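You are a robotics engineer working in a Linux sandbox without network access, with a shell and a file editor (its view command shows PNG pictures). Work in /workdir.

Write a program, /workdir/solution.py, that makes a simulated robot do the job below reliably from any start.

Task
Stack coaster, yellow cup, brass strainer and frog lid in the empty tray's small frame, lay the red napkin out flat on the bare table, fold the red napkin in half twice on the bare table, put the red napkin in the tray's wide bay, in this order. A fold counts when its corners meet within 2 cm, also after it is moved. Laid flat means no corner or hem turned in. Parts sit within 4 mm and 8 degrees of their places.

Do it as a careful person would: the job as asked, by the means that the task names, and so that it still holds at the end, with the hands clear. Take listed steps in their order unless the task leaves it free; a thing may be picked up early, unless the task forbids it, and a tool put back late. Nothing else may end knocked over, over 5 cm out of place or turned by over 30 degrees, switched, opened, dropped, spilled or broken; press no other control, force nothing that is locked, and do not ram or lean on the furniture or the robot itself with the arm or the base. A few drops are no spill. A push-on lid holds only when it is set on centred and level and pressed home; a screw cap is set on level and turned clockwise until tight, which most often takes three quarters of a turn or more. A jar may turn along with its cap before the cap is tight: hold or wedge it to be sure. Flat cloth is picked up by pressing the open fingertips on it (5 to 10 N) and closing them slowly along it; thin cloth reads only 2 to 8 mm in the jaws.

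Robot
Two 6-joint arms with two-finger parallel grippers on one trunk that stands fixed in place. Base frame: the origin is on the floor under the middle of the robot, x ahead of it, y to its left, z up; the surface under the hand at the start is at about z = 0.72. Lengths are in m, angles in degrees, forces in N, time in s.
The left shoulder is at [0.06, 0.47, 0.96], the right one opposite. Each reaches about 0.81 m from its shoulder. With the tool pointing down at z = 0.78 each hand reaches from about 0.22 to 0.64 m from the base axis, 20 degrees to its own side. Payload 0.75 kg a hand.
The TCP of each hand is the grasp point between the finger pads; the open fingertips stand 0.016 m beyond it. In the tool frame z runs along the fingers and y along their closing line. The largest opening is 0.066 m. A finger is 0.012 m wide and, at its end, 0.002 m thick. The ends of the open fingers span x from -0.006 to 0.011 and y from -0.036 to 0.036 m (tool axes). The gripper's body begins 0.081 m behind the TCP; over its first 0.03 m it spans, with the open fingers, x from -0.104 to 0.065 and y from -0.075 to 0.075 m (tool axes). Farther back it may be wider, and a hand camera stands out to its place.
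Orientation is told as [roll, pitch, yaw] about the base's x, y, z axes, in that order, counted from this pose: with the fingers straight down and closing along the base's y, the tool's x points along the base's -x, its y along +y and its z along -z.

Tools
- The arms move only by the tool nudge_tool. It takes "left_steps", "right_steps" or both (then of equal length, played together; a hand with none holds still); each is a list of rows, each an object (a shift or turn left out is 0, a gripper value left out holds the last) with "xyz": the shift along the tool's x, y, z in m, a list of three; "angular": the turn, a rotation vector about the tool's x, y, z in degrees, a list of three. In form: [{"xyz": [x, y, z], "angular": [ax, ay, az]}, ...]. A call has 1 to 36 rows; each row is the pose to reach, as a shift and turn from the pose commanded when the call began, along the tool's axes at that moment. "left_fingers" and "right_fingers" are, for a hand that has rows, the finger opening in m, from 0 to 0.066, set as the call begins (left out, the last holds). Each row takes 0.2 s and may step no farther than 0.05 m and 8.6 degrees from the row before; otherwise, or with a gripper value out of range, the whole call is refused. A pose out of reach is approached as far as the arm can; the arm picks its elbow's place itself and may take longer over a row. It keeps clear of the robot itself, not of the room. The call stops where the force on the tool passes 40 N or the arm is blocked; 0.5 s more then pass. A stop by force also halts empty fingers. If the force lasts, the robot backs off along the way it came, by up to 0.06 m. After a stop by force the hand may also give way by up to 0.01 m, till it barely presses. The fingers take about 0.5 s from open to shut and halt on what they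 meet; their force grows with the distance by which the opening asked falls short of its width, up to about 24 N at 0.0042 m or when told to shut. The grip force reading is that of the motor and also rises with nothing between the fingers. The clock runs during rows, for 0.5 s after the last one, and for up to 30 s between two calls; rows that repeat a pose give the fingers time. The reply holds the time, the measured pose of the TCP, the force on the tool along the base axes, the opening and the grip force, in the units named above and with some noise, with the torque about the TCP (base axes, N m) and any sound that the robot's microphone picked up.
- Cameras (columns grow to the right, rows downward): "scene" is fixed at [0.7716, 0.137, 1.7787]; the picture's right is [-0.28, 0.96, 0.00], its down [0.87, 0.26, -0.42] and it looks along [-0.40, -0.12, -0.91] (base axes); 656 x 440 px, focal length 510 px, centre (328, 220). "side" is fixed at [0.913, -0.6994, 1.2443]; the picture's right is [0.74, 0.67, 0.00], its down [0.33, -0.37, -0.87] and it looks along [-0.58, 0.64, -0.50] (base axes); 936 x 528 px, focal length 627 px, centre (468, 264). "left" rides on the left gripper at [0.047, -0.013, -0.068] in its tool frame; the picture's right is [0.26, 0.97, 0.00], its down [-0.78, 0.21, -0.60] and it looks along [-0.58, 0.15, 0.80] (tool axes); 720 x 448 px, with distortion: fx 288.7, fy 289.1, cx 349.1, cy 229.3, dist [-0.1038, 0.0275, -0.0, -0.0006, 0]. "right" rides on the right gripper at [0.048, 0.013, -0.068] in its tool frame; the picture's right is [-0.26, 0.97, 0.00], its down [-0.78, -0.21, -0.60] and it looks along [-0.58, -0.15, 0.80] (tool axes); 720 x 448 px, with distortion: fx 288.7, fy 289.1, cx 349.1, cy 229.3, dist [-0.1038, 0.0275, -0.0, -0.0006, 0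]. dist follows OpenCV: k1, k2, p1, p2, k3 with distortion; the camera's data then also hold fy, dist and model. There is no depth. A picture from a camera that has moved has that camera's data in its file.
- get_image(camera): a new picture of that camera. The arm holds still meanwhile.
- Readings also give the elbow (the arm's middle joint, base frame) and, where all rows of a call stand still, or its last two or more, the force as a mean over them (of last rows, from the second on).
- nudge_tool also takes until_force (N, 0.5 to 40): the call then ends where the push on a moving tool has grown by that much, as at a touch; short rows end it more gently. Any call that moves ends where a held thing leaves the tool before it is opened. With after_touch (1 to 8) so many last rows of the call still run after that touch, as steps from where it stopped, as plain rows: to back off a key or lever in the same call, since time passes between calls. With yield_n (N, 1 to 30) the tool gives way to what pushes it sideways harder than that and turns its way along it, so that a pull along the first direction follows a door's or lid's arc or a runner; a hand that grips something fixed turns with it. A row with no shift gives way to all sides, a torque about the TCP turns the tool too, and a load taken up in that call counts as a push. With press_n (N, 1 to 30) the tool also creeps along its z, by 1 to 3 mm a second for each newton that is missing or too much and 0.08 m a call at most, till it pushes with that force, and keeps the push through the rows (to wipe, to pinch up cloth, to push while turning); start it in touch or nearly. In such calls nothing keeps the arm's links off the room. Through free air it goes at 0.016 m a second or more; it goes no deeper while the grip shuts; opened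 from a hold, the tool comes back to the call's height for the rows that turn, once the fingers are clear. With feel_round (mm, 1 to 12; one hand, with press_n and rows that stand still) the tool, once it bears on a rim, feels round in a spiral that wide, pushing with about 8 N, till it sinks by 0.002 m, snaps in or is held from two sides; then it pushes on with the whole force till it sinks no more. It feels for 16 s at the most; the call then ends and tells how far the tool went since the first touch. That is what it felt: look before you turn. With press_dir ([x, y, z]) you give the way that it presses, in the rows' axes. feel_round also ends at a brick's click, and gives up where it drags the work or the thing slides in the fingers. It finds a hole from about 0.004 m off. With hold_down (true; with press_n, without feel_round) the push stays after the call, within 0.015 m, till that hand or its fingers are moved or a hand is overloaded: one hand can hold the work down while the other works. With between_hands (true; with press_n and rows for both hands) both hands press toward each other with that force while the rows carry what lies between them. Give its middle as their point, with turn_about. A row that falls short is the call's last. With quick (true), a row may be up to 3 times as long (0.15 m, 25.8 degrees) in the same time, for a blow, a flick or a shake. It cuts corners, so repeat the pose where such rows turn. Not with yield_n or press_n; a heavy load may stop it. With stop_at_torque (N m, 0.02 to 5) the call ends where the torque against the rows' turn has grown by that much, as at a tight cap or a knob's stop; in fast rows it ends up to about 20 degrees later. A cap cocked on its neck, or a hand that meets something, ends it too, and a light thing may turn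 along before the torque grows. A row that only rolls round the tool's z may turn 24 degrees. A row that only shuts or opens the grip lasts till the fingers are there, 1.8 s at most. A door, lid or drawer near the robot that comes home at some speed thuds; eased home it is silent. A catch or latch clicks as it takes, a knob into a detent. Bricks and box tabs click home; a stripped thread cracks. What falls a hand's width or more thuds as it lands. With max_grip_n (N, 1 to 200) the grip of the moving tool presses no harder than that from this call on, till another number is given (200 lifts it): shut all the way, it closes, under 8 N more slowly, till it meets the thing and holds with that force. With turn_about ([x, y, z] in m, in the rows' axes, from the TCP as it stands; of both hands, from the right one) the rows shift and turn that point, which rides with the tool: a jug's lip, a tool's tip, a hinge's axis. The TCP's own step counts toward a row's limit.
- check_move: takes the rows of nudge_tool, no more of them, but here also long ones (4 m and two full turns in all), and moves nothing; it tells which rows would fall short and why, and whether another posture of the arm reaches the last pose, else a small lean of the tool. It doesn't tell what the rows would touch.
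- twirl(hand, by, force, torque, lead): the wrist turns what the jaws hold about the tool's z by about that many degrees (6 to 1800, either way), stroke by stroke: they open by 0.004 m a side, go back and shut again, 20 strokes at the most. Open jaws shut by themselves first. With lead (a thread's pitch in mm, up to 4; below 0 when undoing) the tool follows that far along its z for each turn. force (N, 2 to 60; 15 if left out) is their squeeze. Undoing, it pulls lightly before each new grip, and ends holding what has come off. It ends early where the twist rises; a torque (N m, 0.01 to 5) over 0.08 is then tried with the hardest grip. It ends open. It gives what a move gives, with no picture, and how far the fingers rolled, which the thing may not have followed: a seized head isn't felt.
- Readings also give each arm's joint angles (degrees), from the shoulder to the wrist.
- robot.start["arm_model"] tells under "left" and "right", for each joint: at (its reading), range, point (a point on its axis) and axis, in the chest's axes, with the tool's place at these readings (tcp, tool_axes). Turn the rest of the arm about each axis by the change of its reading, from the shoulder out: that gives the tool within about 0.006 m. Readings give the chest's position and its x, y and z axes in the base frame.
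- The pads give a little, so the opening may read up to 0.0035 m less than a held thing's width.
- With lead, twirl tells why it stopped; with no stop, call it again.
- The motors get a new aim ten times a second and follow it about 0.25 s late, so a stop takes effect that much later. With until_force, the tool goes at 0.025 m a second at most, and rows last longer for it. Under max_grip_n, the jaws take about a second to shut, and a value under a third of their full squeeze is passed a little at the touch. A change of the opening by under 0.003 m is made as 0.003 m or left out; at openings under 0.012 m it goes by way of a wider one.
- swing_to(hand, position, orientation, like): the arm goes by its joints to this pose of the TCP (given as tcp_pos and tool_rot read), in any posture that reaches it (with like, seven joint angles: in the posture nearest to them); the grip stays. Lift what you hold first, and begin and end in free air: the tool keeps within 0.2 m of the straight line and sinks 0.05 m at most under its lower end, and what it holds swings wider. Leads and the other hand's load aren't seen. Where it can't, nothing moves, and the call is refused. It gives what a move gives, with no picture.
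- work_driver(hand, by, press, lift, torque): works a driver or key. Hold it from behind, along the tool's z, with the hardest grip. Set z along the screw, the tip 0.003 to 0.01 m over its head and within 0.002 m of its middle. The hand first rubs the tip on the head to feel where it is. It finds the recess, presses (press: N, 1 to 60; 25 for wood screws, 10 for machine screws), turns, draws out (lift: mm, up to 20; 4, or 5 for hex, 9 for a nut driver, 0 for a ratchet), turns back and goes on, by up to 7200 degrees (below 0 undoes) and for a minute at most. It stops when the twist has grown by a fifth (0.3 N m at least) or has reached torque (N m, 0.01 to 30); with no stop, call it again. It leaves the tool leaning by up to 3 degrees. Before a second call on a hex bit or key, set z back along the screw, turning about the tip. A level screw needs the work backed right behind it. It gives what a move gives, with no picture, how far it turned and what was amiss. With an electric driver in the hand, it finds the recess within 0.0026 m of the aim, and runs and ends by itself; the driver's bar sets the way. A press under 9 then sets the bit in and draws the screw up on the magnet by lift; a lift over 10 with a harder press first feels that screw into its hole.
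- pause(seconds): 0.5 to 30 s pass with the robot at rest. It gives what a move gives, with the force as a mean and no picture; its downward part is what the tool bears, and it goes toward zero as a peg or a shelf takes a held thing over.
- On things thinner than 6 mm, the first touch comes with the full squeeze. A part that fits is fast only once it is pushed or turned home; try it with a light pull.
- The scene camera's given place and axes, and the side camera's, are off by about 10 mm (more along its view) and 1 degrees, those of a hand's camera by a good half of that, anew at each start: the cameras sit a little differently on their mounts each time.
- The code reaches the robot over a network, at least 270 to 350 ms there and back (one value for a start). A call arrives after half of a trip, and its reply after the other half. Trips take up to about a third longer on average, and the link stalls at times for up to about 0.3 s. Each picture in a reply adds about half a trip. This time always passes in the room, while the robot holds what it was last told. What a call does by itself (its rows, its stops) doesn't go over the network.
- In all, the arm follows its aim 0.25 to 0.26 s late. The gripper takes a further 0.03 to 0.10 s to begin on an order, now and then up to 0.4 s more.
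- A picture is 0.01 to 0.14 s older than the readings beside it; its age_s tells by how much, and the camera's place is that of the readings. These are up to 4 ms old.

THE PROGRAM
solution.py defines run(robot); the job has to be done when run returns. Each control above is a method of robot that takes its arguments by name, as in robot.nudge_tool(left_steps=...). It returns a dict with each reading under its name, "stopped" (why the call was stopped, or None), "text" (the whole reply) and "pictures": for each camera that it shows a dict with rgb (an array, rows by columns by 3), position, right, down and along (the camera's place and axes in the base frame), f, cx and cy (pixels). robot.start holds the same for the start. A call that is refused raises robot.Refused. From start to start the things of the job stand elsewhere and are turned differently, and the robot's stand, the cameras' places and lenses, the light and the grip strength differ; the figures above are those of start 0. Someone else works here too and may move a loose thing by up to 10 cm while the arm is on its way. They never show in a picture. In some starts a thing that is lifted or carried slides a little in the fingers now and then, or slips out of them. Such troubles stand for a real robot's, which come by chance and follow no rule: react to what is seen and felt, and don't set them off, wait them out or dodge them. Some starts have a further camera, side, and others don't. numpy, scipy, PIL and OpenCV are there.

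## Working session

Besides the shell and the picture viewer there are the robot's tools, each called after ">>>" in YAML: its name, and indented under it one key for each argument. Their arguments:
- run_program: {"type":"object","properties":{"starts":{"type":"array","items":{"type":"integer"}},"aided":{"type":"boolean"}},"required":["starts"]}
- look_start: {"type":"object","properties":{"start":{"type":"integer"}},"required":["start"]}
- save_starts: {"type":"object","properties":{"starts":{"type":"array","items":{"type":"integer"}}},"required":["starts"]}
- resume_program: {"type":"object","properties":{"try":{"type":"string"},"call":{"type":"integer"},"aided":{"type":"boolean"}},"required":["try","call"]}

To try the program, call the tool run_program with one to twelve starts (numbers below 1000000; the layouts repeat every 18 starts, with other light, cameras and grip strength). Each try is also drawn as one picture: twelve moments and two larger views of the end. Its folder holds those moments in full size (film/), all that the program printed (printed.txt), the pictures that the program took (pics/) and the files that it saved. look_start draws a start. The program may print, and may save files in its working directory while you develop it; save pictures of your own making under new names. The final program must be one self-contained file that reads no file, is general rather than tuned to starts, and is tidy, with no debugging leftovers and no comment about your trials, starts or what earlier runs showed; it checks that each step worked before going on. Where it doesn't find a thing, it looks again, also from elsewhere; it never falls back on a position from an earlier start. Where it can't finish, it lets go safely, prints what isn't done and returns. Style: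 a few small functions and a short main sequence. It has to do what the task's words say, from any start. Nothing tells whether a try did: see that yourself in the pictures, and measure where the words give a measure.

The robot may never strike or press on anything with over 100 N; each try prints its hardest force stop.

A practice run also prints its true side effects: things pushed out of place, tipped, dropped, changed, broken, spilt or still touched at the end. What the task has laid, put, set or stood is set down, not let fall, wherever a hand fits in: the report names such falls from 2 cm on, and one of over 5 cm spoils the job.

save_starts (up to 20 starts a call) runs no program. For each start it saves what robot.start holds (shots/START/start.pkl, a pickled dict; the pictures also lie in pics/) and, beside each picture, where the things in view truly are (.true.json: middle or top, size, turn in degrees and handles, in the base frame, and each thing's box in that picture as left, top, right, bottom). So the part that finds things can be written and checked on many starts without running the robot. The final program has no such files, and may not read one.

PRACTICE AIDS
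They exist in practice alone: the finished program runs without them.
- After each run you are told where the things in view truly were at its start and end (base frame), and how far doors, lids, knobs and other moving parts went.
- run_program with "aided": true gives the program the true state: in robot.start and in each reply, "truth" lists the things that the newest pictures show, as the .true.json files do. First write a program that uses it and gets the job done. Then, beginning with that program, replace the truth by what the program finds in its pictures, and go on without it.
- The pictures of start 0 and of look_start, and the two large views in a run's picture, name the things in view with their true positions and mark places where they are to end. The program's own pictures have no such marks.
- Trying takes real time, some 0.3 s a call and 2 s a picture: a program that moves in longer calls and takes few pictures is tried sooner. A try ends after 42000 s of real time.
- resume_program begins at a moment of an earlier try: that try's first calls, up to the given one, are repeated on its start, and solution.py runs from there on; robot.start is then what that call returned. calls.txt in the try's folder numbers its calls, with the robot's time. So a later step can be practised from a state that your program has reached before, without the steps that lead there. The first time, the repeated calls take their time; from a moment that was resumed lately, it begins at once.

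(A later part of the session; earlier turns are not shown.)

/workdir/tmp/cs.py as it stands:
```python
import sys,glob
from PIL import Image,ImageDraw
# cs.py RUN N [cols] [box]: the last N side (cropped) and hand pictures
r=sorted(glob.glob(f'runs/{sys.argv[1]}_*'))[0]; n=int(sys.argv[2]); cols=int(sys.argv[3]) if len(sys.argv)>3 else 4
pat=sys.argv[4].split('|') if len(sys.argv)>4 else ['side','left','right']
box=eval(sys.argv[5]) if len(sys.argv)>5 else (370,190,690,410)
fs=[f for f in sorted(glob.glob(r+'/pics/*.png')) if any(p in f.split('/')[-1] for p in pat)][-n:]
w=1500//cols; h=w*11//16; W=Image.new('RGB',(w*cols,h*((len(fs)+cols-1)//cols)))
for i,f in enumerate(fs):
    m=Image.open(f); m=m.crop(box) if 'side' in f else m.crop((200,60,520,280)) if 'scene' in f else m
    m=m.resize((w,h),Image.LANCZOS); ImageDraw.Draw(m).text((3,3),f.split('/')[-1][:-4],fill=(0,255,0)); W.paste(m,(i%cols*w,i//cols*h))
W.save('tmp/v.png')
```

View /workdir/tmp/v.png

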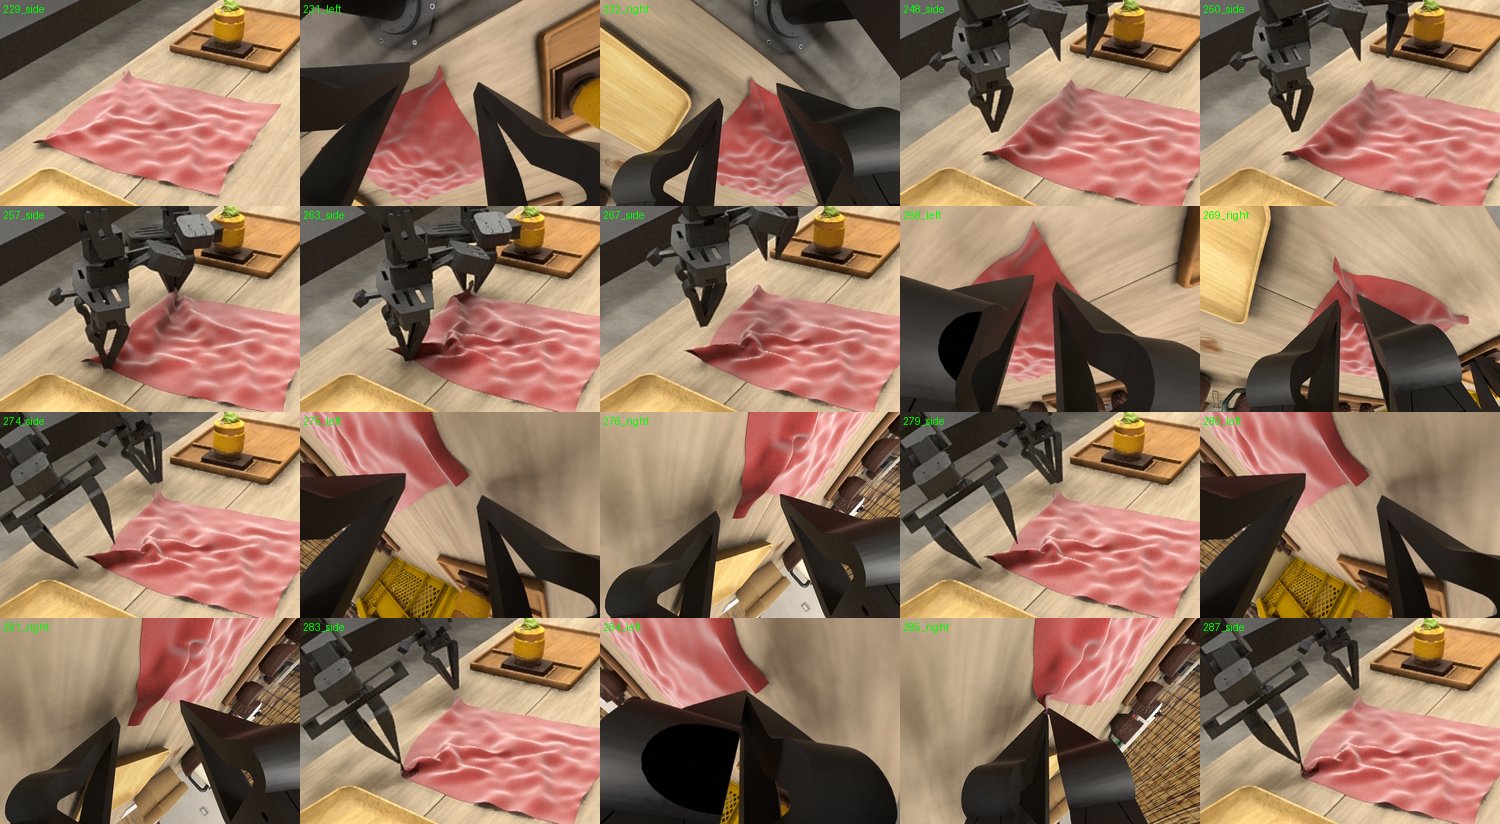

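```bash
cd /workdir; python3 tmp/cs.py 190 20 4 'scene|left|right'
```

```text
(no output)
```

View /workdir/tmp/v.png

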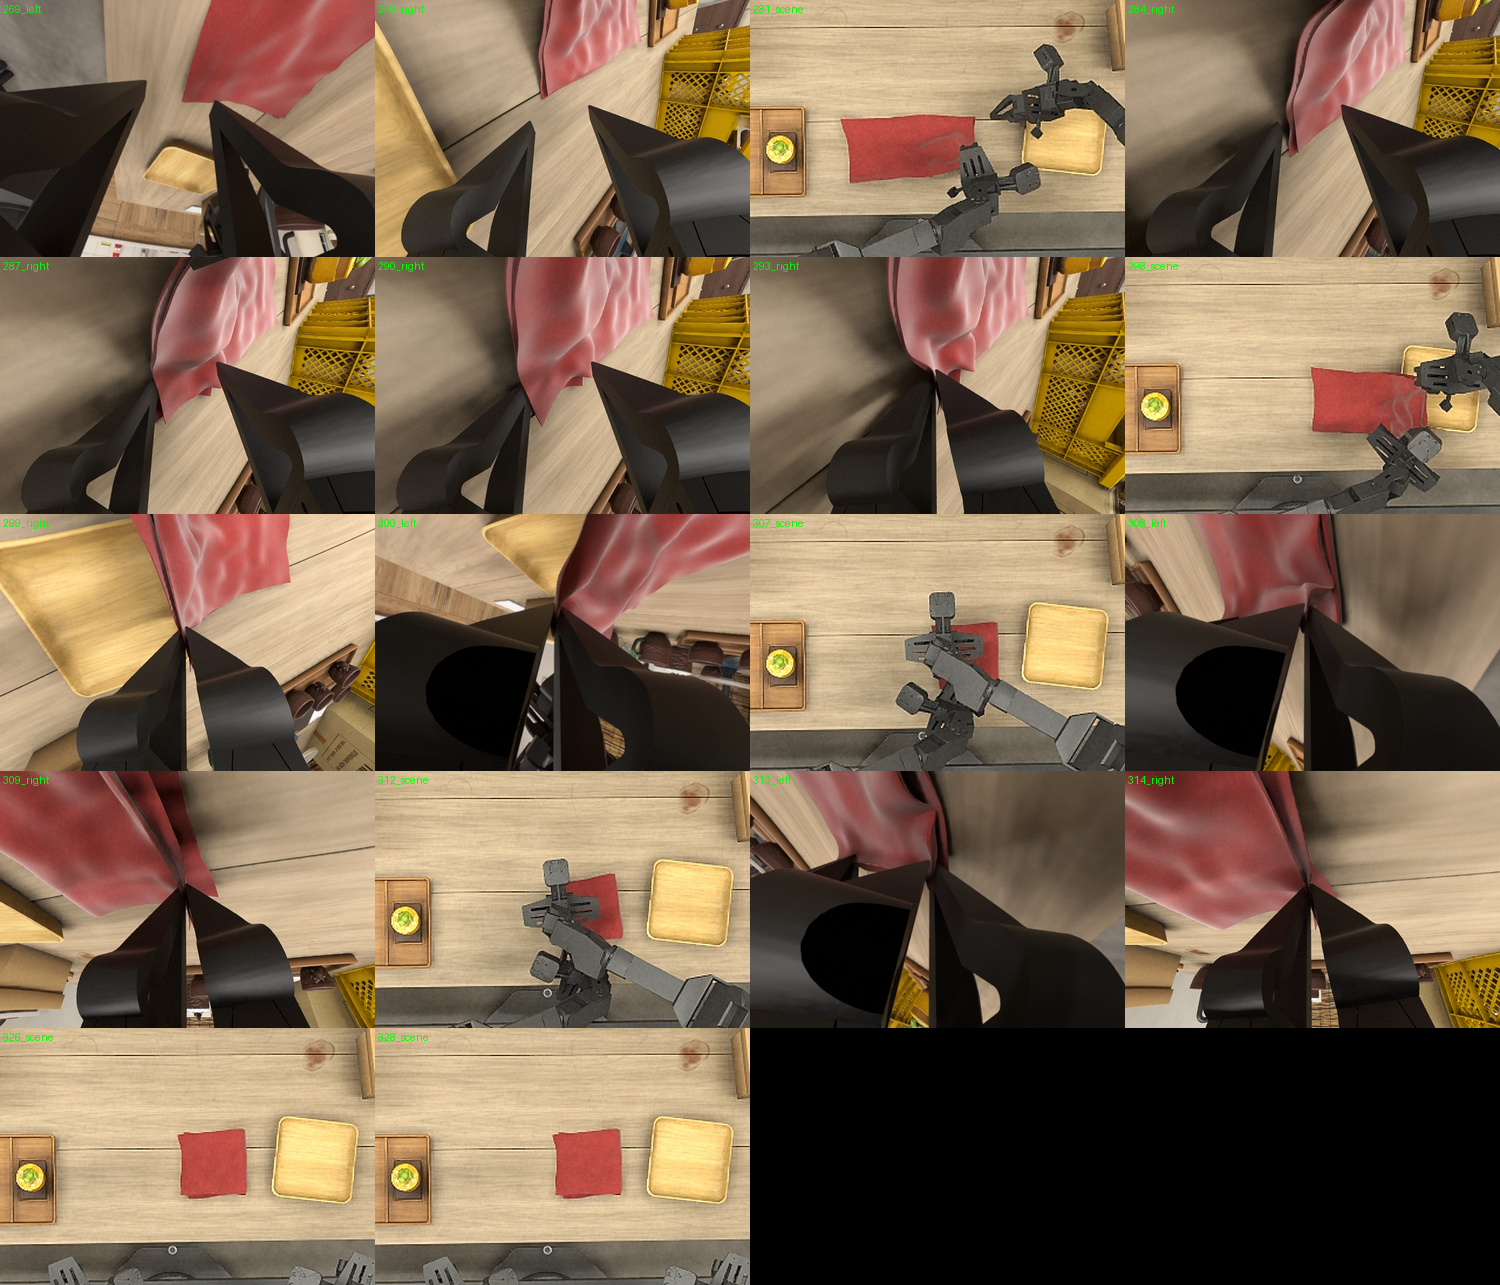

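```bash
cd /workdir && sed -n 1,95p src/c_vision.py; grep -n "def park" -A32 src/d_survey.py; cat tmp/lib.py
```

```text
# ---------------------------------------------------------------- pictures

class Stand:
    """The scene camera's mount: its shift and turn from the given place."""

    SPREAD = np.array([.015] * 3 + [.025] * 3)
    side = "scene"

    def __init__(self):
        self.error, self.wood = np.zeros(6), None


class View:
    """One picture, and the way between its pixels and the base frame."""

    def __init__(self, picture, mount, others=()):
        self.rgb, self.mount = np.asarray(picture["rgb"]), mount
        axes = np.array([picture["right"], picture["down"], picture["along"]]).T
        self.given = frame(Rotation.from_matrix(axes).as_matrix(), picture["position"])
        self.lens = np.array([[picture["f"], 0, picture["cx"]],
                              [0, picture.get("fy", picture["f"]), picture["cy"]], [0, 0, 1.0]])
        self.warp = np.array(picture.get("dist", np.zeros(5)), float)
        self.clear = np.ones(self.rgb.shape[:2], np.float32)
        if isinstance(mount, Arm):
            self.joints, self.width = mount.joints, mount.width
            self.given = np.linalg.inv(mount.read) @ self.given
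        self.known = None
        self.mask_arms(others)
        soft = cv2.GaussianBlur(self.rgb.astype(np.float32), (0, 0), 0.7)
        logs = np.log(soft + 8)
        self.warmth = (soft[..., 0] - soft[..., 2]) / (soft.sum(2) + 10)
        self.tints = np.dstack([logs[..., 0] - logs[..., 1], logs[..., 1] - logs[..., 2], np.log(soft.mean(2) + 8)])
        if mount.wood is None:
            tints, seen = self.from_above(grid([.36, -.4], [.7, .3], .005), wood=0)
            bright = tints[seen][tints[seen][:, 2] > np.percentile(tints[seen][:, 2], 40)]
            mount.wood = np.median(bright, 0)

    def poses(self):
        """The poses of the hand, if any, and of the camera, with the mount's errors as now known."""
        error = self.mount.error
        if self.known is None or (self.known[0] != error).any():
            hand = self.mount.true_pose(self.joints, error) if isinstance(self.mount, Arm) else np.eye(4)
            self.known = error.copy(), hand, hand @ nudged(self.given, error[-6:])
        return self.known[1:]

    hand = property(lambda self: self.poses()[0])
    pose = property(lambda self: self.poses()[1])

    def shows(self, point, within=9.0):
        """Whether a point falls on the picture; for a hand's camera, also whether it is this near."""
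        near = norm(point - self.pose[:3, 3]) < within or isinstance(self.mount, Stand)
        return near and bool(np.all(np.abs(self.project(point) / self.clear.shape[::-1] - 0.5) < 0.55))

    def mask_arms(self, others):
        """Marks the pixels that the camera's own fingers or the other arms may cover."""
        eye = self.pose[:3, 3]
        if isinstance(self.mount, Arm):
            for side in (-1, 1):
                outline = [(x, side * (self.width / 2 + y), -back) for back, x0, x1, y1 in FINGER
                           for x in (x0, x1) for y in (-.002, y1)]
                pixels = self.project(apply(self.hand, outline)).astype(np.int32)
                cv2.fillConvexPoly(self.clear, cv2.convexHull(pixels), 0)
        for arm in others:
            for ball, radius in zip(*arm.outline()):
                if (ball - eye) @ self.pose[:3, 2] > 0.5 * norm(ball - eye):
                    size = self.lens[0, 0] * (radius + 0.003) / ((ball - eye) @ self.pose[:3, 2])
                    cv2.circle(self.clear, self.project(ball).astype(int).tolist(), int(size), 0, -1)

    def without(self, *things):
        """The same picture with these things masked."""
        view = copy.copy(self)
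        view.clear = self.clear.copy()
        for thing in things:
            pixels = self.project(apply(thing.pose, thing.hull * [1.1, 1.1, 1])).astype(np.int32)
            cv2.fillConvexPoly(view.clear, cv2.convexHull(pixels), 0)
        return view

    def project(self, points):
        """Pixels of points; those far outside the field of view stay far outside."""
        seen = (np.asarray(points) - self.pose[:3, 3]) @ self.pose[:3, :3]
        depth = np.maximum(seen[..., 2], 1e-3)
        x, y = seen[..., 0] / depth, seen[..., 1] / depth
        k1, k2, p1, p2, k3 = self.warp
        r = np.minimum(x * x + y * y, 4)
        gain = 1 + r * (k1 + r * (k2 + r * k3))
        u = x * gain + 2 * p1 * x * y + p2 * (r + 2 * x * x)
        v = y * gain + 2 * p2 * x * y + p1 * (r + 2 * y * y)
        return np.stack([u, v], -1) * self.lens[[0, 1], [0, 1]] + self.lens[:2, 2]

    def rays(self, pixels):
        pixels = np.asarray(pixels, float).reshape(-1, 1, 2)
        flat = cv2.undistortPointsIter(pixels, self.lens, self.warp, None, None, (3, 30, 1e-9))[:, 0]
        return unit(np.c_[flat, np.ones(len(flat))] @ self.pose[:3, :3].T)
5:def park(rig, arms=None):
6-    """Takes the hands up and out of the scene camera's way."""
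7-    goals = {arm: hand_pose([.16, .22 * side, .97], -70 * side) for arm, side in zip(rig.arms, (1, -1))
8-             if arm in (arms or rig.arms) and norm(arm.tip - [.16, .22 * side, .97]) > 0.03}
9-    if goals:
10-        rig.travel(goals, grip=OPEN)
11-
12-
13-def find_crate(view):
14-    """The corner of the tall yellow crate that is nearest to the work, or None."""
15-    red, yellow, light = np.moveaxis(view.tints - view.mount.wood, -1, 0)
16-    labels, _ = ndimage.label(ndimage.binary_opening((yellow - 1.5 * red + light.clip(0) / 2 > .4) & (view.clear > 0)))
17-    sizes = np.bincount(labels[labels > 0], minlength=1)
18-    if sizes.max() < 1200:
19-        return None
20-    pixels = np.argwhere(labels == sizes.argmax())[:, ::-1]
21-    rim, foot = (np.percentile(view.ground(pixels, height), 0.2, axis=0) for height in (0.31, 0))
22-    return np.maximum(rim, foot - 0.012)
23-
24-
25-def find_edge(view):
26-    """How far ahead the table begins."""
27-    points = grid([TRAY.place[0] - .17, DISH.place[1] + .13], TRAY.place - [.085, .15, 0], .003)
28-    tints = np.median(view.from_above(points)[0], 1) * [3, 3, 1]
29-    return points[1 + norm(tints[2:] - tints[:-2]).argmax(), 0, 0] + .005
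30-
31-
32-def mark(room, *things):
33-    """Tells the room where these things stand."""
34-    for thing in things:
35-        top = thing.hull[:, 2].max() + (0.025 if thing is LID else 0.002)
36-        room.put(thing.name, thing.place + UP * top / 2, [*thing.half, top / 2], thing.yaw)
37-
import sys; sys.path.insert(0,"/workdir/tmp")
import pickle,sys,json,glob,time
for f in sorted(glob.glob('/workdir/src/*.py')): exec(compile(open(f).read(),f,'exec'))
np.set_printoptions(precision=3,suppress=True,linewidth=200)
def truth(n):
    T={}
    for f in glob.glob(f'/workdir/shots/{n}/pics/*.true.json'):
        for t in json.load(open(f))['things']: T[t['name']]=t
    if 'guest tray' not in T: b=T["tray's wide bay"]['top']; T['guest tray']=dict(centre=[b[0],b[1]-.044,.728],yaw=-90.,foot_top_z=[.72,.736])
    return T
def startof(n): return pickle.load(open(f'/workdir/shots/{n}/start.pkl','rb'))
def furnish_true(room,T):
    t=np.array(T['guest tray']['centre']); d=T['bamboo dish']
    room.put('tray',t,[.095,.14,.008]); room.put('stack',[t[0],t[1]-.0915,.775],[.026,.026,.055])
    room.put('dish',d['centre'],[.086,.086,.011],d['yaw']); room.put('crate',[t[0]+.115+.2,t[1]+.04+.2,.875],[.2,.2,.155])
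NAMES={'guest tray':TRAY,'bamboo dish':DISH,'wooden coaster':COASTER,'yellow guest cup':CUP,'brass strainer':STRAINER,'frog lid':LID}
def tpose(t):
    return level([*t['centre'][:2],t['foot_top_z'][0] if 'foot_top_z' in t else TABLE],t['yaw']+90)
def draw(view,things,im=None,s=1):
    im=cv2.resize(view.rgb[...,::-1].copy(),None,fx=s,fy=s,interpolation=cv2.INTER_CUBIC) if im is None else im
    for th in things:
        p=view.project(apply(th.pose,th.hull))
        if np.abs(p).max()<3000: cv2.polylines(im,[cv2.convexHull(((p+.5)*s*16-8).astype(np.int32))],True,(0,255,0),1,cv2.LINE_AA,4)
    return im
from mont import mont
from PIL import Image
class Fake:
    def __init__(s,start): s.start=start
def loadrun(run):
    start,P=pickle.load(open(run+'/log.pkl','rb')); rig=Rig(Fake(start)); V=[]; T={t['name']:t for t in start.get('truth',[])}
    F=sorted([f for f in glob.glob(run+'/pics/*.png') if '/000_' not in f],key=lambda f:int(f.split('/')[-1].split('_')[0]))[-len(P):]
    for (n,cam,last,pic,tr),f in zip(P,F):
        for a in rig.arms: a.note(last)
        T.update({t['name']:t for t in tr or []})
        m=rig.stand if cam=='scene' else getattr(rig,cam,None)
        if m is None: continue
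        v=View({**pic,'rgb':np.array(Image.open(f).convert('RGB'))},m,[a for a in rig.arms if a is not m]); v.n=n; v.f=f; v.T=dict(T); V.append(v)
    return rig,V,T
def loadcal(run,state):
    """views with the calibration of a saved state; each view keeps both hands' poses"""
    S=pickle.load(open(state,'rb')); start,P=pickle.load(open(run+'/log.pkl','rb')); start=dict(start); start['arm_model']=S['model']; rig=Rig(Fake(start)); V=[]
    for a,e,w in zip((*rig.arms,rig.stand),S['err'],S['woods']): a.error,a.wood=e,w
    for th,p in zip(THINGS,S['poses']): th.put(p)
    rig.room.boxes,rig.room.edge=S['boxes'],S['edge']; T={}
    F=sorted([f for f in glob.glob(run+'/pics/*.png') if '/000_' not in f],key=lambda f:int(f.split('/')[-1].split('_')[0]))[-len(P):]
    for (n,cam,last,pic,tr),f in zip(P,F):
        for a in rig.arms: a.note(last)
        T.update({t['name']:t for t in tr or []})
        m=rig.stand if cam=='scene' else getattr(rig,cam,None)
        if m is None: continue
        v=View({**pic,'rgb':np.array(Image.open(f).convert('RGB'))},m,[a for a in rig.arms if a is not m]); v.n=n; v.f=f; v.T=dict(T); v.hands=[(a.pose,a.width) for a in rig.arms]; V.append(v)
    return rig,V
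def statefor(run,tag='stacked'):
    """the state file saved in this run"""
    L=open(run+'/dev.txt').read().split('\n'); i=[k for k,l in enumerate(L) if l.startswith('RES state '+tag)][0]
    import re; t=float(re.search(r't=([\d.]+)',[l for l in L[:i] if l.startswith('#') and ' t=' in l][-1])[1]); n=int(L[i].split()[-1])
    return [f for f in glob.glob(f'/workdir/states/{t:.1f}_*.pkl') if pickle.load(open(f,'rb'))['n']==n][0]
```

```bash
cd /workdir && ls && wc -l src/*.py && cat build.sh && cat src/a_base.py src/b1_room.py
```

```text
__pycache__
bak
build.sh
dev
lg.sh
pics
pin.sh
r.sh
res.sh
runs
shots
show.sh
solution.py
src
start0
states
tmp
v2.sh
v3.sh
v4.sh
  103 src/a_base.py
   90 src/b1_room.py
  255 src/b2_robot.py
  270 src/c_vision.py
  156 src/d_survey.py
  206 src/e_stack.py
  129 src/f_cloth.py
  160 src/g_lay.py
  296 src/h_fold.py
   29 src/i_main.py
 1694 total
#!/bin/sh
# usage: build.sh [dev main]; without argument: the final program
cd /workdir
if [ -n "$1" ]; then cat src/*.py dev/hooks.py "$@" > solution.py; else cat src/*.py > solution.py; fi
python3 -m py_compile solution.py && wc -l solution.py
"""Stacks a guest tea set in its tray, then lays out, folds and stows the napkin.

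The scene camera finds things and checks each step; the hand cameras calibrate the arms
and measure close up. A hand's pose is that of the point between its fingertips.
Lengths are in metres and angles in degrees unless a comment says otherwise.
"""
import copy
from collections import namedtuple
from contextlib import suppress
from functools import partial

import cv2
import numpy as np
from scipy import ndimage
from scipy.optimize import least_squares
from scipy.spatial.transform import Rotation

TABLE = 0.72                 # height of the table top
TIP = 0.016                  # fingertips beyond the TCP
OPEN = 0.066                 # largest finger opening
UP = np.array([0.0, 0.0, 1.0])


class Trouble(Exception):
    """A step that could not be done."""


# ---------------------------------------------------------------- geometry

def turn(vector):
    """Rotation matrix of a rotation vector in radians."""
    return cv2.Rodrigues(np.asarray(vector, float))[0]


def frame(rotation=np.eye(3), position=(0, 0, 0)):
    pose = np.eye(4)
    pose[:3, :3], pose[:3, 3] = rotation, position
    return pose


def level(position, yaw=0.0):
    return frame(turn(UP * np.radians(yaw)), position)


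def hand_pose(tip, yaw=0.0, lean=0.0):
    """Fingers down, closing across the heading yaw and leaning toward it."""
    return level(tip, yaw) @ frame(turn([0, -np.radians(lean), 0]) @ np.diag([-1.0, 1, -1]))


def aimed(target, yaw, lean, away):
    """A hand pose at a distance from the target, which then shows clear of the fingers in its camera."""
    return hand_pose(target, yaw, lean) @ frame(position=[0.3 * away - 0.014, 0, -away])


def shifted(pose, by):
    return frame(position=by) @ pose


def nudged(pose, change):
    """The pose after a shift and a turn (radians) about its own origin."""
    return frame(turn(change[3:]) @ pose[:3, :3], pose[:3, 3] + change[:3])


def apply(pose, points):
    return np.asarray(points) @ pose[:3, :3].T + pose[:3, 3]


def gap(a, b):
    """Shift and rotation vector (radians) from pose a to pose b, in base axes."""
    return b[:3, 3] - a[:3, 3], Rotation.from_matrix(b[:3, :3] @ a[:3, :3].T).as_rotvec()


def between(a, b, share):
    shift, spin = gap(a, b)
    return frame(turn(spin * share) @ a[:3, :3], a[:3, 3] + shift * share)


def norm(v):
    return np.linalg.norm(v, axis=-1)


def dot(a, b):
    return np.sum(a * b, axis=-1)


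def unit(v):
    return v / (norm(v)[..., None] + 1e-12)


def heading(v):
    return np.degrees(np.arctan2(v[1], v[0]))


def toward(yaw):
    return np.array([np.cos(np.radians(yaw)), np.sin(np.radians(yaw)), 0.0])


def wrap(angle, period=360):
    return (angle + period / 2) % period - period / 2


def at_height(point, height):
    return np.array([point[0], point[1], TABLE + height])


# ---------------------------------------------------------------- keeping clear

def hand_balls():
    """Balls that enclose a hand, fingers first: x, y, z and radius in its frame, and the side it opens to."""
    fingers = [(0, side * r / 2, -back, r, side) for back, r in ((.03, .009), (.055, .015), (.08, .021))
               for side in (-1, 1)]
    rail = [(x, y, -.11, .017, 0) for x in (-.015, .015) for y in (-.06, -.03, 0, .03, .06)]
    camera = [(x, y, -.093, .016, 0) for x in (.04, .053) for y in (-.012, .012)]
    rest = [(-.05, 0, -.125, .025, 0), (-.085, 0, -.125, .028, 0), (-.085, 0, -.15, .025, 0),
            (0, 0, -.15, .04, 0), (0, 0, -.19, .04, 0)]
    return np.array(fingers + rail + camera + rest)


class Room:
    """What the arms must keep clear of, and how far poses fail to."""

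    BALLS = hand_balls()
    RADII = np.r_[BALLS[:, 3], [.04] * 5]
    MARGIN = 0.007

    def __init__(self):
        self.boxes, self.edge = {}, None
        self.put("platform", [-.04, 0, .81], [.218, .62, .05])

    def put(self, name, middle, half, yaw=0.0):
        self.boxes[name] = (level(middle, yaw), np.array(half))

    def top_near(self, point, radius):
        """The height of the tallest thing on the table within a radius of a point."""
        return max([TABLE] + [pose[2, 3] + half[2] for pose, half in self.boxes.values() if norm(
            np.maximum(np.abs((point - pose[:3, 3]) @ pose[:3, :2]) - half[:2], 0)) <= radius])

    def bare(self, points, margin):
        """Whether all points lie on the bare table, with a margin to its edge and to the things on it."""
        return all(point[0] > self.edge + margin and self.top_near(point, margin) == TABLE for point in points)

    def arm_strain(self, arm, poses, width):
        """For a stack of poses: the centres of the arm's balls, and by how much each limit is passed."""
        elbow, wrist, angles = arm.posture(poses)
        local = self.BALLS[:, :3] + np.outer(self.BALLS[:, 4], [0, width / 2, 0])
        hand = np.einsum("nij,kj->nki", poses[:, :3, :3], local) + poses[:, None, :3, 3]
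        balls = np.hstack([hand, wrist[:, None] + (elbow - wrist)[:, None] * np.linspace(0, 1, 5)[:, None]])
        span = norm(wrist - arm.shoulder)[:, None]
        down, aside = angles[:, 1:2] * np.cos(np.radians(angles[:, :1])), angles[:, 1:2] * np.sin(np.radians(angles[:, :1]))
        over = [span - 0.57, 0.2 - span, (np.abs(angles[:, 1:]) - [118, 162]) / 500, (29 - down - np.hypot(aside, 10)) / 500,
                (TABLE + self.MARGIN + self.RADII - balls[..., 2])[:, 6:]]
        for pose, half in self.boxes.values():
            beyond = np.abs((balls - pose[:3, 3]) @ pose[:3, :3]) - half
            over.append(self.RADII + self.MARGIN - norm(np.maximum(beyond, 0)) - np.minimum(beyond.max(-1), 0))
        return balls, np.hstack(over)

    def strain(self, poses, widths):
        """By how much each limit is passed, for stacks of poses of one or both arms."""
        parts = [self.arm_strain(arm, poses[arm], widths[arm]) for arm in poses]
        over = [part[1] for part in parts]
        if len(parts) == 2:
            apart = norm(parts[0][0][:, :, None] - parts[1][0][:, None]) - self.RADII - self.RADII[:, None]
            over.append(1.5 * self.MARGIN - apart.min(-1))
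        return np.maximum(np.hstack(over), 0)

    def ease(self, goals, widths, give, change=None):
        """Poses near the goals that pass no limit, the change that leads to them and the strain left.

        give tells, for each arm that may yield, how readily it does: the shift, then the turns
        about its heading, its closing line and the vertical.
        """
        scale = np.concatenate([np.r_[[g[0]] * 3, np.radians(g[1:])] for g in give.values()])
        last = np.zeros(len(scale)) if change is None else change
        change, probes = last, np.vstack([np.zeros(len(scale)), np.eye(len(scale)) * 0.01])

        def varied(changes):
            poses = {arm: np.repeat(goal[None], len(changes), 0) for arm, goal in goals.items()}
            for arm, part in zip(give, np.split(changes * scale, len(give), 1)):
                axes = level([0, 0, 0], heading(goals[arm][:3, 1]) - 90)[:3, :3]
                tilt, spin = (Rotation.from_rotvec(part[:, 3:] * share @ axes.T) for share in ([1, 1, 0], [0, 0, 1]))
                poses[arm][:, :3, :3] = (spin * tilt).as_matrix() @ goals[arm][:3, :3]
                poses[arm][:, :3, 3] += part[:, :3]
            return poses

        for count in range(30):
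            over = self.strain(varied(change + probes), widths) / 0.001
            slope = (over[1:] - over[0]) / 0.01
            step = np.linalg.solve(slope @ slope.T + np.eye(len(scale)), -slope @ over[0] - change + 0.5 * last)
            if norm(step) < 0.01:
                break
            change = change + step / max(1, norm(step) / (0.5 * 0.85 ** count))
        poses = varied(change[None])
        return {arm: poses[arm][0] for arm in give}, change, self.strain(poses, widths).max()
```

```bash
cd /workdir && cat src/b2_robot.py
```

```text
# ---------------------------------------------------------------- the robot

# How readily a hand yields, as Room.ease takes it.
FREE = (0.01, 15, 15, 15)    # empty, in the air
HELD = (0, 15, 20, 15)       # with cloth in its fingers
LEVEL = (0, 0, 15, 4)        # both fingertips at one height


class Arm:
    """Kinematics of one arm, with its lag and the errors that its readings do not show."""

    JOINTS = [0, 1, 3, 4, 5, 6]
    # Spread of the errors: joint zeros (radians), base shift, camera shift and turn.
    SPREAD = np.array([.012, .008, .008, .04, .04, .05] + [.006] * 3 + [.004] * 3 + [.008] * 3)
    # How far friction lets each joint trail its command.
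    PLAY = np.radians([.15, .65, .42, .1, .12, .1])

    def __init__(self, side, start):
        model, chest = start["arm_model"][side], np.array(start["chest position"])
        self.side = side
        self.zero = np.radians(model["at"])[self.JOINTS]
        self.limits = np.radians(model["range"])[self.JOINTS]
        self.points = np.array(model["point"])[self.JOINTS] + chest
        self.axes = unit(np.array(model["axis"])[self.JOINTS])
        tool = Rotation.from_matrix(np.array(model["tool_axes"]).T).as_matrix()
        self.tool = frame(tool, model["tcp"] + chest) @ frame(position=UP * TIP)
        self.shoulder = self.points[1]
        self.error, self.wood = np.zeros(len(self.SPREAD)), None
        self.floor = 0.0             # how high the fingertips seem to be when they touch the table
        self.note(start)
        self.play = np.zeros(6)
        self.take_stock()

    def note(self, reply):
        angles = Rotation.from_euler("xyz", reply[self.side + "_tool_rot"], degrees=True)
        tcp = frame(angles.as_matrix() @ np.diag([-1.0, 1, -1]), reply[self.side + "_tcp_pos"])
        self.read = tcp @ frame(position=UP * TIP)
        self.joints = self.solve(self.read, np.radians(reply[self.side + "_joint angles"])[self.JOINTS])[0]
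        self.width = reply[self.side + "_grip_width"]

    def take_stock(self):
        """Counts what the hand has missed so far as done, so that the next move makes up for it."""
        self.sent = self.chain(self.joints + self.play)[0]

    def chain(self, joints):
        """The hand's pose, and a point and the axis of each joint."""
        pose, points, axes = np.eye(4), [], []
        for point, axis, angle in zip(self.points, self.axes, joints - self.zero):
            points.append(apply(pose, point))
            axes.append(pose[:3, :3] @ axis)
            spin = turn(axis * angle)
            pose = pose @ frame(spin, point - spin @ point)
        return pose @ self.tool, np.array(points), np.array(axes)

    def solve(self, pose, joints):
        """Joint angles near the given ones for a pose, and how far they miss it."""
        for _ in range(25):
            now, points, axes = self.chain(joints)
            miss = np.concatenate(gap(now, pose))
            if norm(miss) < 2e-5:
                break
            slope = np.hstack([np.cross(axes, now[:3, 3] - points), axes]).T
            step = slope.T @ np.linalg.solve(slope @ slope.T + 1e-4 * np.eye(6), miss)
            joints = np.clip(joints + step / max(1, 2 * norm(step)), *self.limits.T)
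        return joints, norm(miss)

    def posture(self, poses):
        """For a stack of hand poses: elbows, wrists, and the wrist's swing, bend and roll in degrees."""
        fingers = poses[:, :3, 2]
        wrist = poses[:, :3, 3] - 0.216 * fingers
        span = norm(wrist - self.shoulder)[:, None]
        out = (wrist - self.shoulder) / span
        hinge = unit(np.cross(UP, out))
        along = (span ** 2 + 0.306 ** 2 - 0.3 ** 2) / (2 * span)
        elbow = self.shoulder + out * along + np.cross(out, hinge) * np.sqrt(np.maximum(0.306 ** 2 - along ** 2, 0))
        fore = unit(wrist - elbow)
        axis = unit(np.cross(fore, fingers))
        swing, roll, flat = (np.arctan2(dot(np.cross(a, b), about), dot(a, b)) for a, b, about in (
            (hinge, axis, fore), (axis, poses[:, :3, 1], fingers), (hinge, poses[:, :3, 1], fingers)))
        bend = np.arccos(np.clip(dot(fore, fingers), -1, 1))
        return elbow, wrist, np.degrees([swing, bend, flat + wrap(roll - flat, 2 * np.pi)]).T

    def halfway(self, a, b):
        """A pose between two, on the way round that the wrist can roll."""
        outward = np.array([heading(pose[:3, 3] - self.shoulder) for pose in (a, b)])
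        first, last = outward + wrap([heading(pose[:3, 1]) - 90 for pose in (a, b)] - outward)
        half = np.r_[0, 0, 0, UP * np.radians(last - first) / 2]
        return between(nudged(a, half), nudged(b, -half), 0.5)

    def true_pose(self, joints, error):
        return shifted(self.chain(joints + error[:6])[0], error[6:9])

    @property
    def pose(self):
        return self.true_pose(self.joints, self.error)

    @property
    def tip(self):
        return self.pose[:3, 3]

    def pressing(self, force):
        """The options that make a call press straight down."""
        return {"press_n": force, "press_dir": (-self.pose[2, :3]).tolist()}

    def outline(self):
        """Centres and radii of balls that cover the whole arm."""
        elbow, wrist, _ = self.posture(self.pose[None])
        links = np.vstack([np.linspace(wrist[0], elbow[0], 12), np.linspace(elbow[0], self.shoulder, 10)])
        hand = Room.BALLS[:, :3] + np.outer(Room.BALLS[:, 4], [0, self.width / 2, 0])
        tips = [(0, side * self.width / 2, -back) for side in (-1, 1) for back in (.005, .017, .042)]
        return (np.vstack([apply(self.pose, np.vstack([hand, tips])), links]),
                np.r_[Room.BALLS[:, 3], [.005, .007, .012] * 2, [.03] * 12, [.045] * 10])

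    def lead(self, poses):
        """Commands that take the hand truly through the poses, each with the joints' share of play."""
        joints, anchor, play, last, out = self.joints, self.joints, self.play, self.sent, []
        for pose in poses:
            joints = self.solve(shifted(pose, -self.error[6:9]), joints + self.error[:6])[0] - self.error[:6]
            moved = np.abs(joints - anchor) > 0.001
            play = np.where(moved, self.PLAY * np.sign(joints - anchor), play)
            anchor = np.where(moved, joints, anchor)
            command = self.chain(anchor + play)[0]
            shift, spin = gap(last, command)
            last = between(last, command, 1 / max(1, norm(shift) / 0.046, norm(spin) / 0.11))
            out.append((last, play))
        return out

    def row(self, command):
        """The step from the last command to this one, as nudge_tool takes it."""
        step = frame(position=UP * TIP) @ np.linalg.inv(self.sent) @ command @ frame(position=-UP * TIP)
        return {"xyz": step[:3, 3].tolist(),
                "angular": Rotation.from_matrix(step[:3, :3]).as_rotvec(degrees=True).tolist()}


class Rig:
    """Both arms and the cameras."""

    def __init__(self, robot):
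        self.robot = robot
        self.left, self.right = Arm("left", robot.start), Arm("right", robot.start)
        self.arms = (self.left, self.right)
        self.room, self.stand = Room(), Stand()

    def look(self, arm=None):
        """A new picture from a hand's camera, or else from the scene camera."""
        mount = arm or self.stand
        picture = self.robot.get_image(camera=mount.side)["pictures"][mount.side]
        return View(picture, mount, [other for other in self.arms if other is not arm])

    def ease(self, stations, give, grip=None, alone=False):
        """The stations, changed so as to keep clear and in reach, and the worst strain that is left."""
        eased, change, worst = [], None, 0.0
        widths = {arm: arm.width if grip is None or arm not in stations[0] else grip for arm in self.arms}
        for goals in stations:
            others = {} if alone else now(self.arms)
            poses, change, strain = self.room.ease({**others, **goals}, widths, {arm: give for arm in goals}, change)
            eased.append(poses)
            worst = max(worst, strain)
        return eased, worst

    def steer(self, *stations, give=HELD, **options):
        """A move on which the hands turn aside as far as they must, and pass by a station that stops them."""
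        way = fill([now(stations[0]), *stations], 0.04, 12)
        way, strain = self.ease(way, give, options.get("grip"))
        if strain > Room.MARGIN:
            raise Trouble("no clear way for the arms")
        for attempt in range(3):
            if self.move(*way, **options):
                return True
            reached = np.argmin([sum(norm(arm.tip - goal[:3, 3]) for arm, goal in goals.items()) for goals in way])
            way = way[reached + 2:] or way[-1:]
        return False

    def travel(self, goals, over=0.13, give=FREE, speed=0.17, **options):
        """Takes the hands up to a height over the table, across and down to their goals."""
        def raised(pose):
            return shifted(pose, UP * max(0, TABLE + over - pose[2, 3]))

        first, last = ({arm: raised(poses[arm]) for arm in goals} for poses in (now(goals), goals))
        halfway = {arm: arm.halfway(first[arm], last[arm]) for arm in goals}
        return self.steer(first, halfway, last, goals, give=give, speed=speed, **options)

    def move(self, *stations, speed=0.14, grip=None, free=True, **options):
        """Takes the hands through stations, each a pose for every moving arm. True unless stopped.

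        What a free move misses, the next one makes up for; not so where a touch may hold it back.
        """
        arms = list(stations[0])
        dense = fill([now(arms), *stations], 0.2 * speed, 5.0)
        plans = {arm: arm.lead([station[arm] for station in dense]) for arm in arms}
        for first in range(0, len(dense), 27):
            part = {arm: plan[first:first + 27] for arm, plan in plans.items()}
            if not self.send({arm: [arm.row(pose) for pose, _ in plan] for arm, plan in part.items()}, grip, options):
                return False
            for arm, plan in part.items():
                arm.sent, arm.play = plan[-1]
        for arm in arms:
            if free:
                arm.take_stock()
        return True

    def send(self, rows, grip, options):
        call = dict(options)
        for arm in rows:
            call[arm.side + "_steps"] = rows[arm]
            if grip is not None:
                call[arm.side + "_fingers"] = float(grip)
        try:
            reply = self.robot.nudge_tool(**call)
        except self.robot.Refused as refusal:
            raise Trouble(f"a move was refused ({refusal})")
        short = bool(reply["stopped"]) or "out of reach" in reply["text"]
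        for arm in self.arms:
            arm.note(reply)
            if reply["stopped"] or (arm in rows and (short or "press_n" in options)):
                arm.take_stock()
        return not short

    def lower(self, goals, hover=0.005, within=0.0012, point=(0, 0, 0)):
        """Stops over the goals to correct what a point of the hand misses, then goes down. False if held up."""
        def off(arm):
            return norm(apply(arm.pose - goals[arm], point)[:2]) > within

        if not self.move(lifted(goals, hover), speed=0.045):
            return False
        for _ in range(4):
            if arms := list(filter(off, goals)):
                self.move({arm: shifted(goals[arm], UP * (arm.tip[2] - goals[arm][2, 3] - .0005)) for arm in arms})
        return self.move(goals, speed=0.02, free=False) and all(arm.tip[2] < goals[arm][2, 3] + .004 for arm in goals)

    def stay(self, arms, rows=1, grip=None, **options):
        self.send({arm: [{"xyz": [0, 0, 0]}] * rows for arm in arms}, grip, options)

    def press(self, arm, force, rows, grip=None, **options):
        self.stay([arm], rows, grip, **arm.pressing(force), **options)


def now(arms):
    return {arm: arm.pose for arm in arms}


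def lifted(poses, height):
    return {arm: shifted(pose, UP * height) for arm, pose in poses.items()}


def fill(stations, shift, spin):
    """The stations after the first, with more between them so that no step exceeds shift or spin."""
    dense = []
    for last, goals in zip(stations, stations[1:]):
        gaps = [gap(last[arm], goals[arm]) for arm in goals]
        count = max(1, int(np.ceil(max(max(norm(s) / shift, np.degrees(norm(r)) / spin) for s, r in gaps))))
        dense += [{arm: between(last[arm], goals[arm], (k + 1) / count) for arm in goals} for k in range(count)]
    return dense
```

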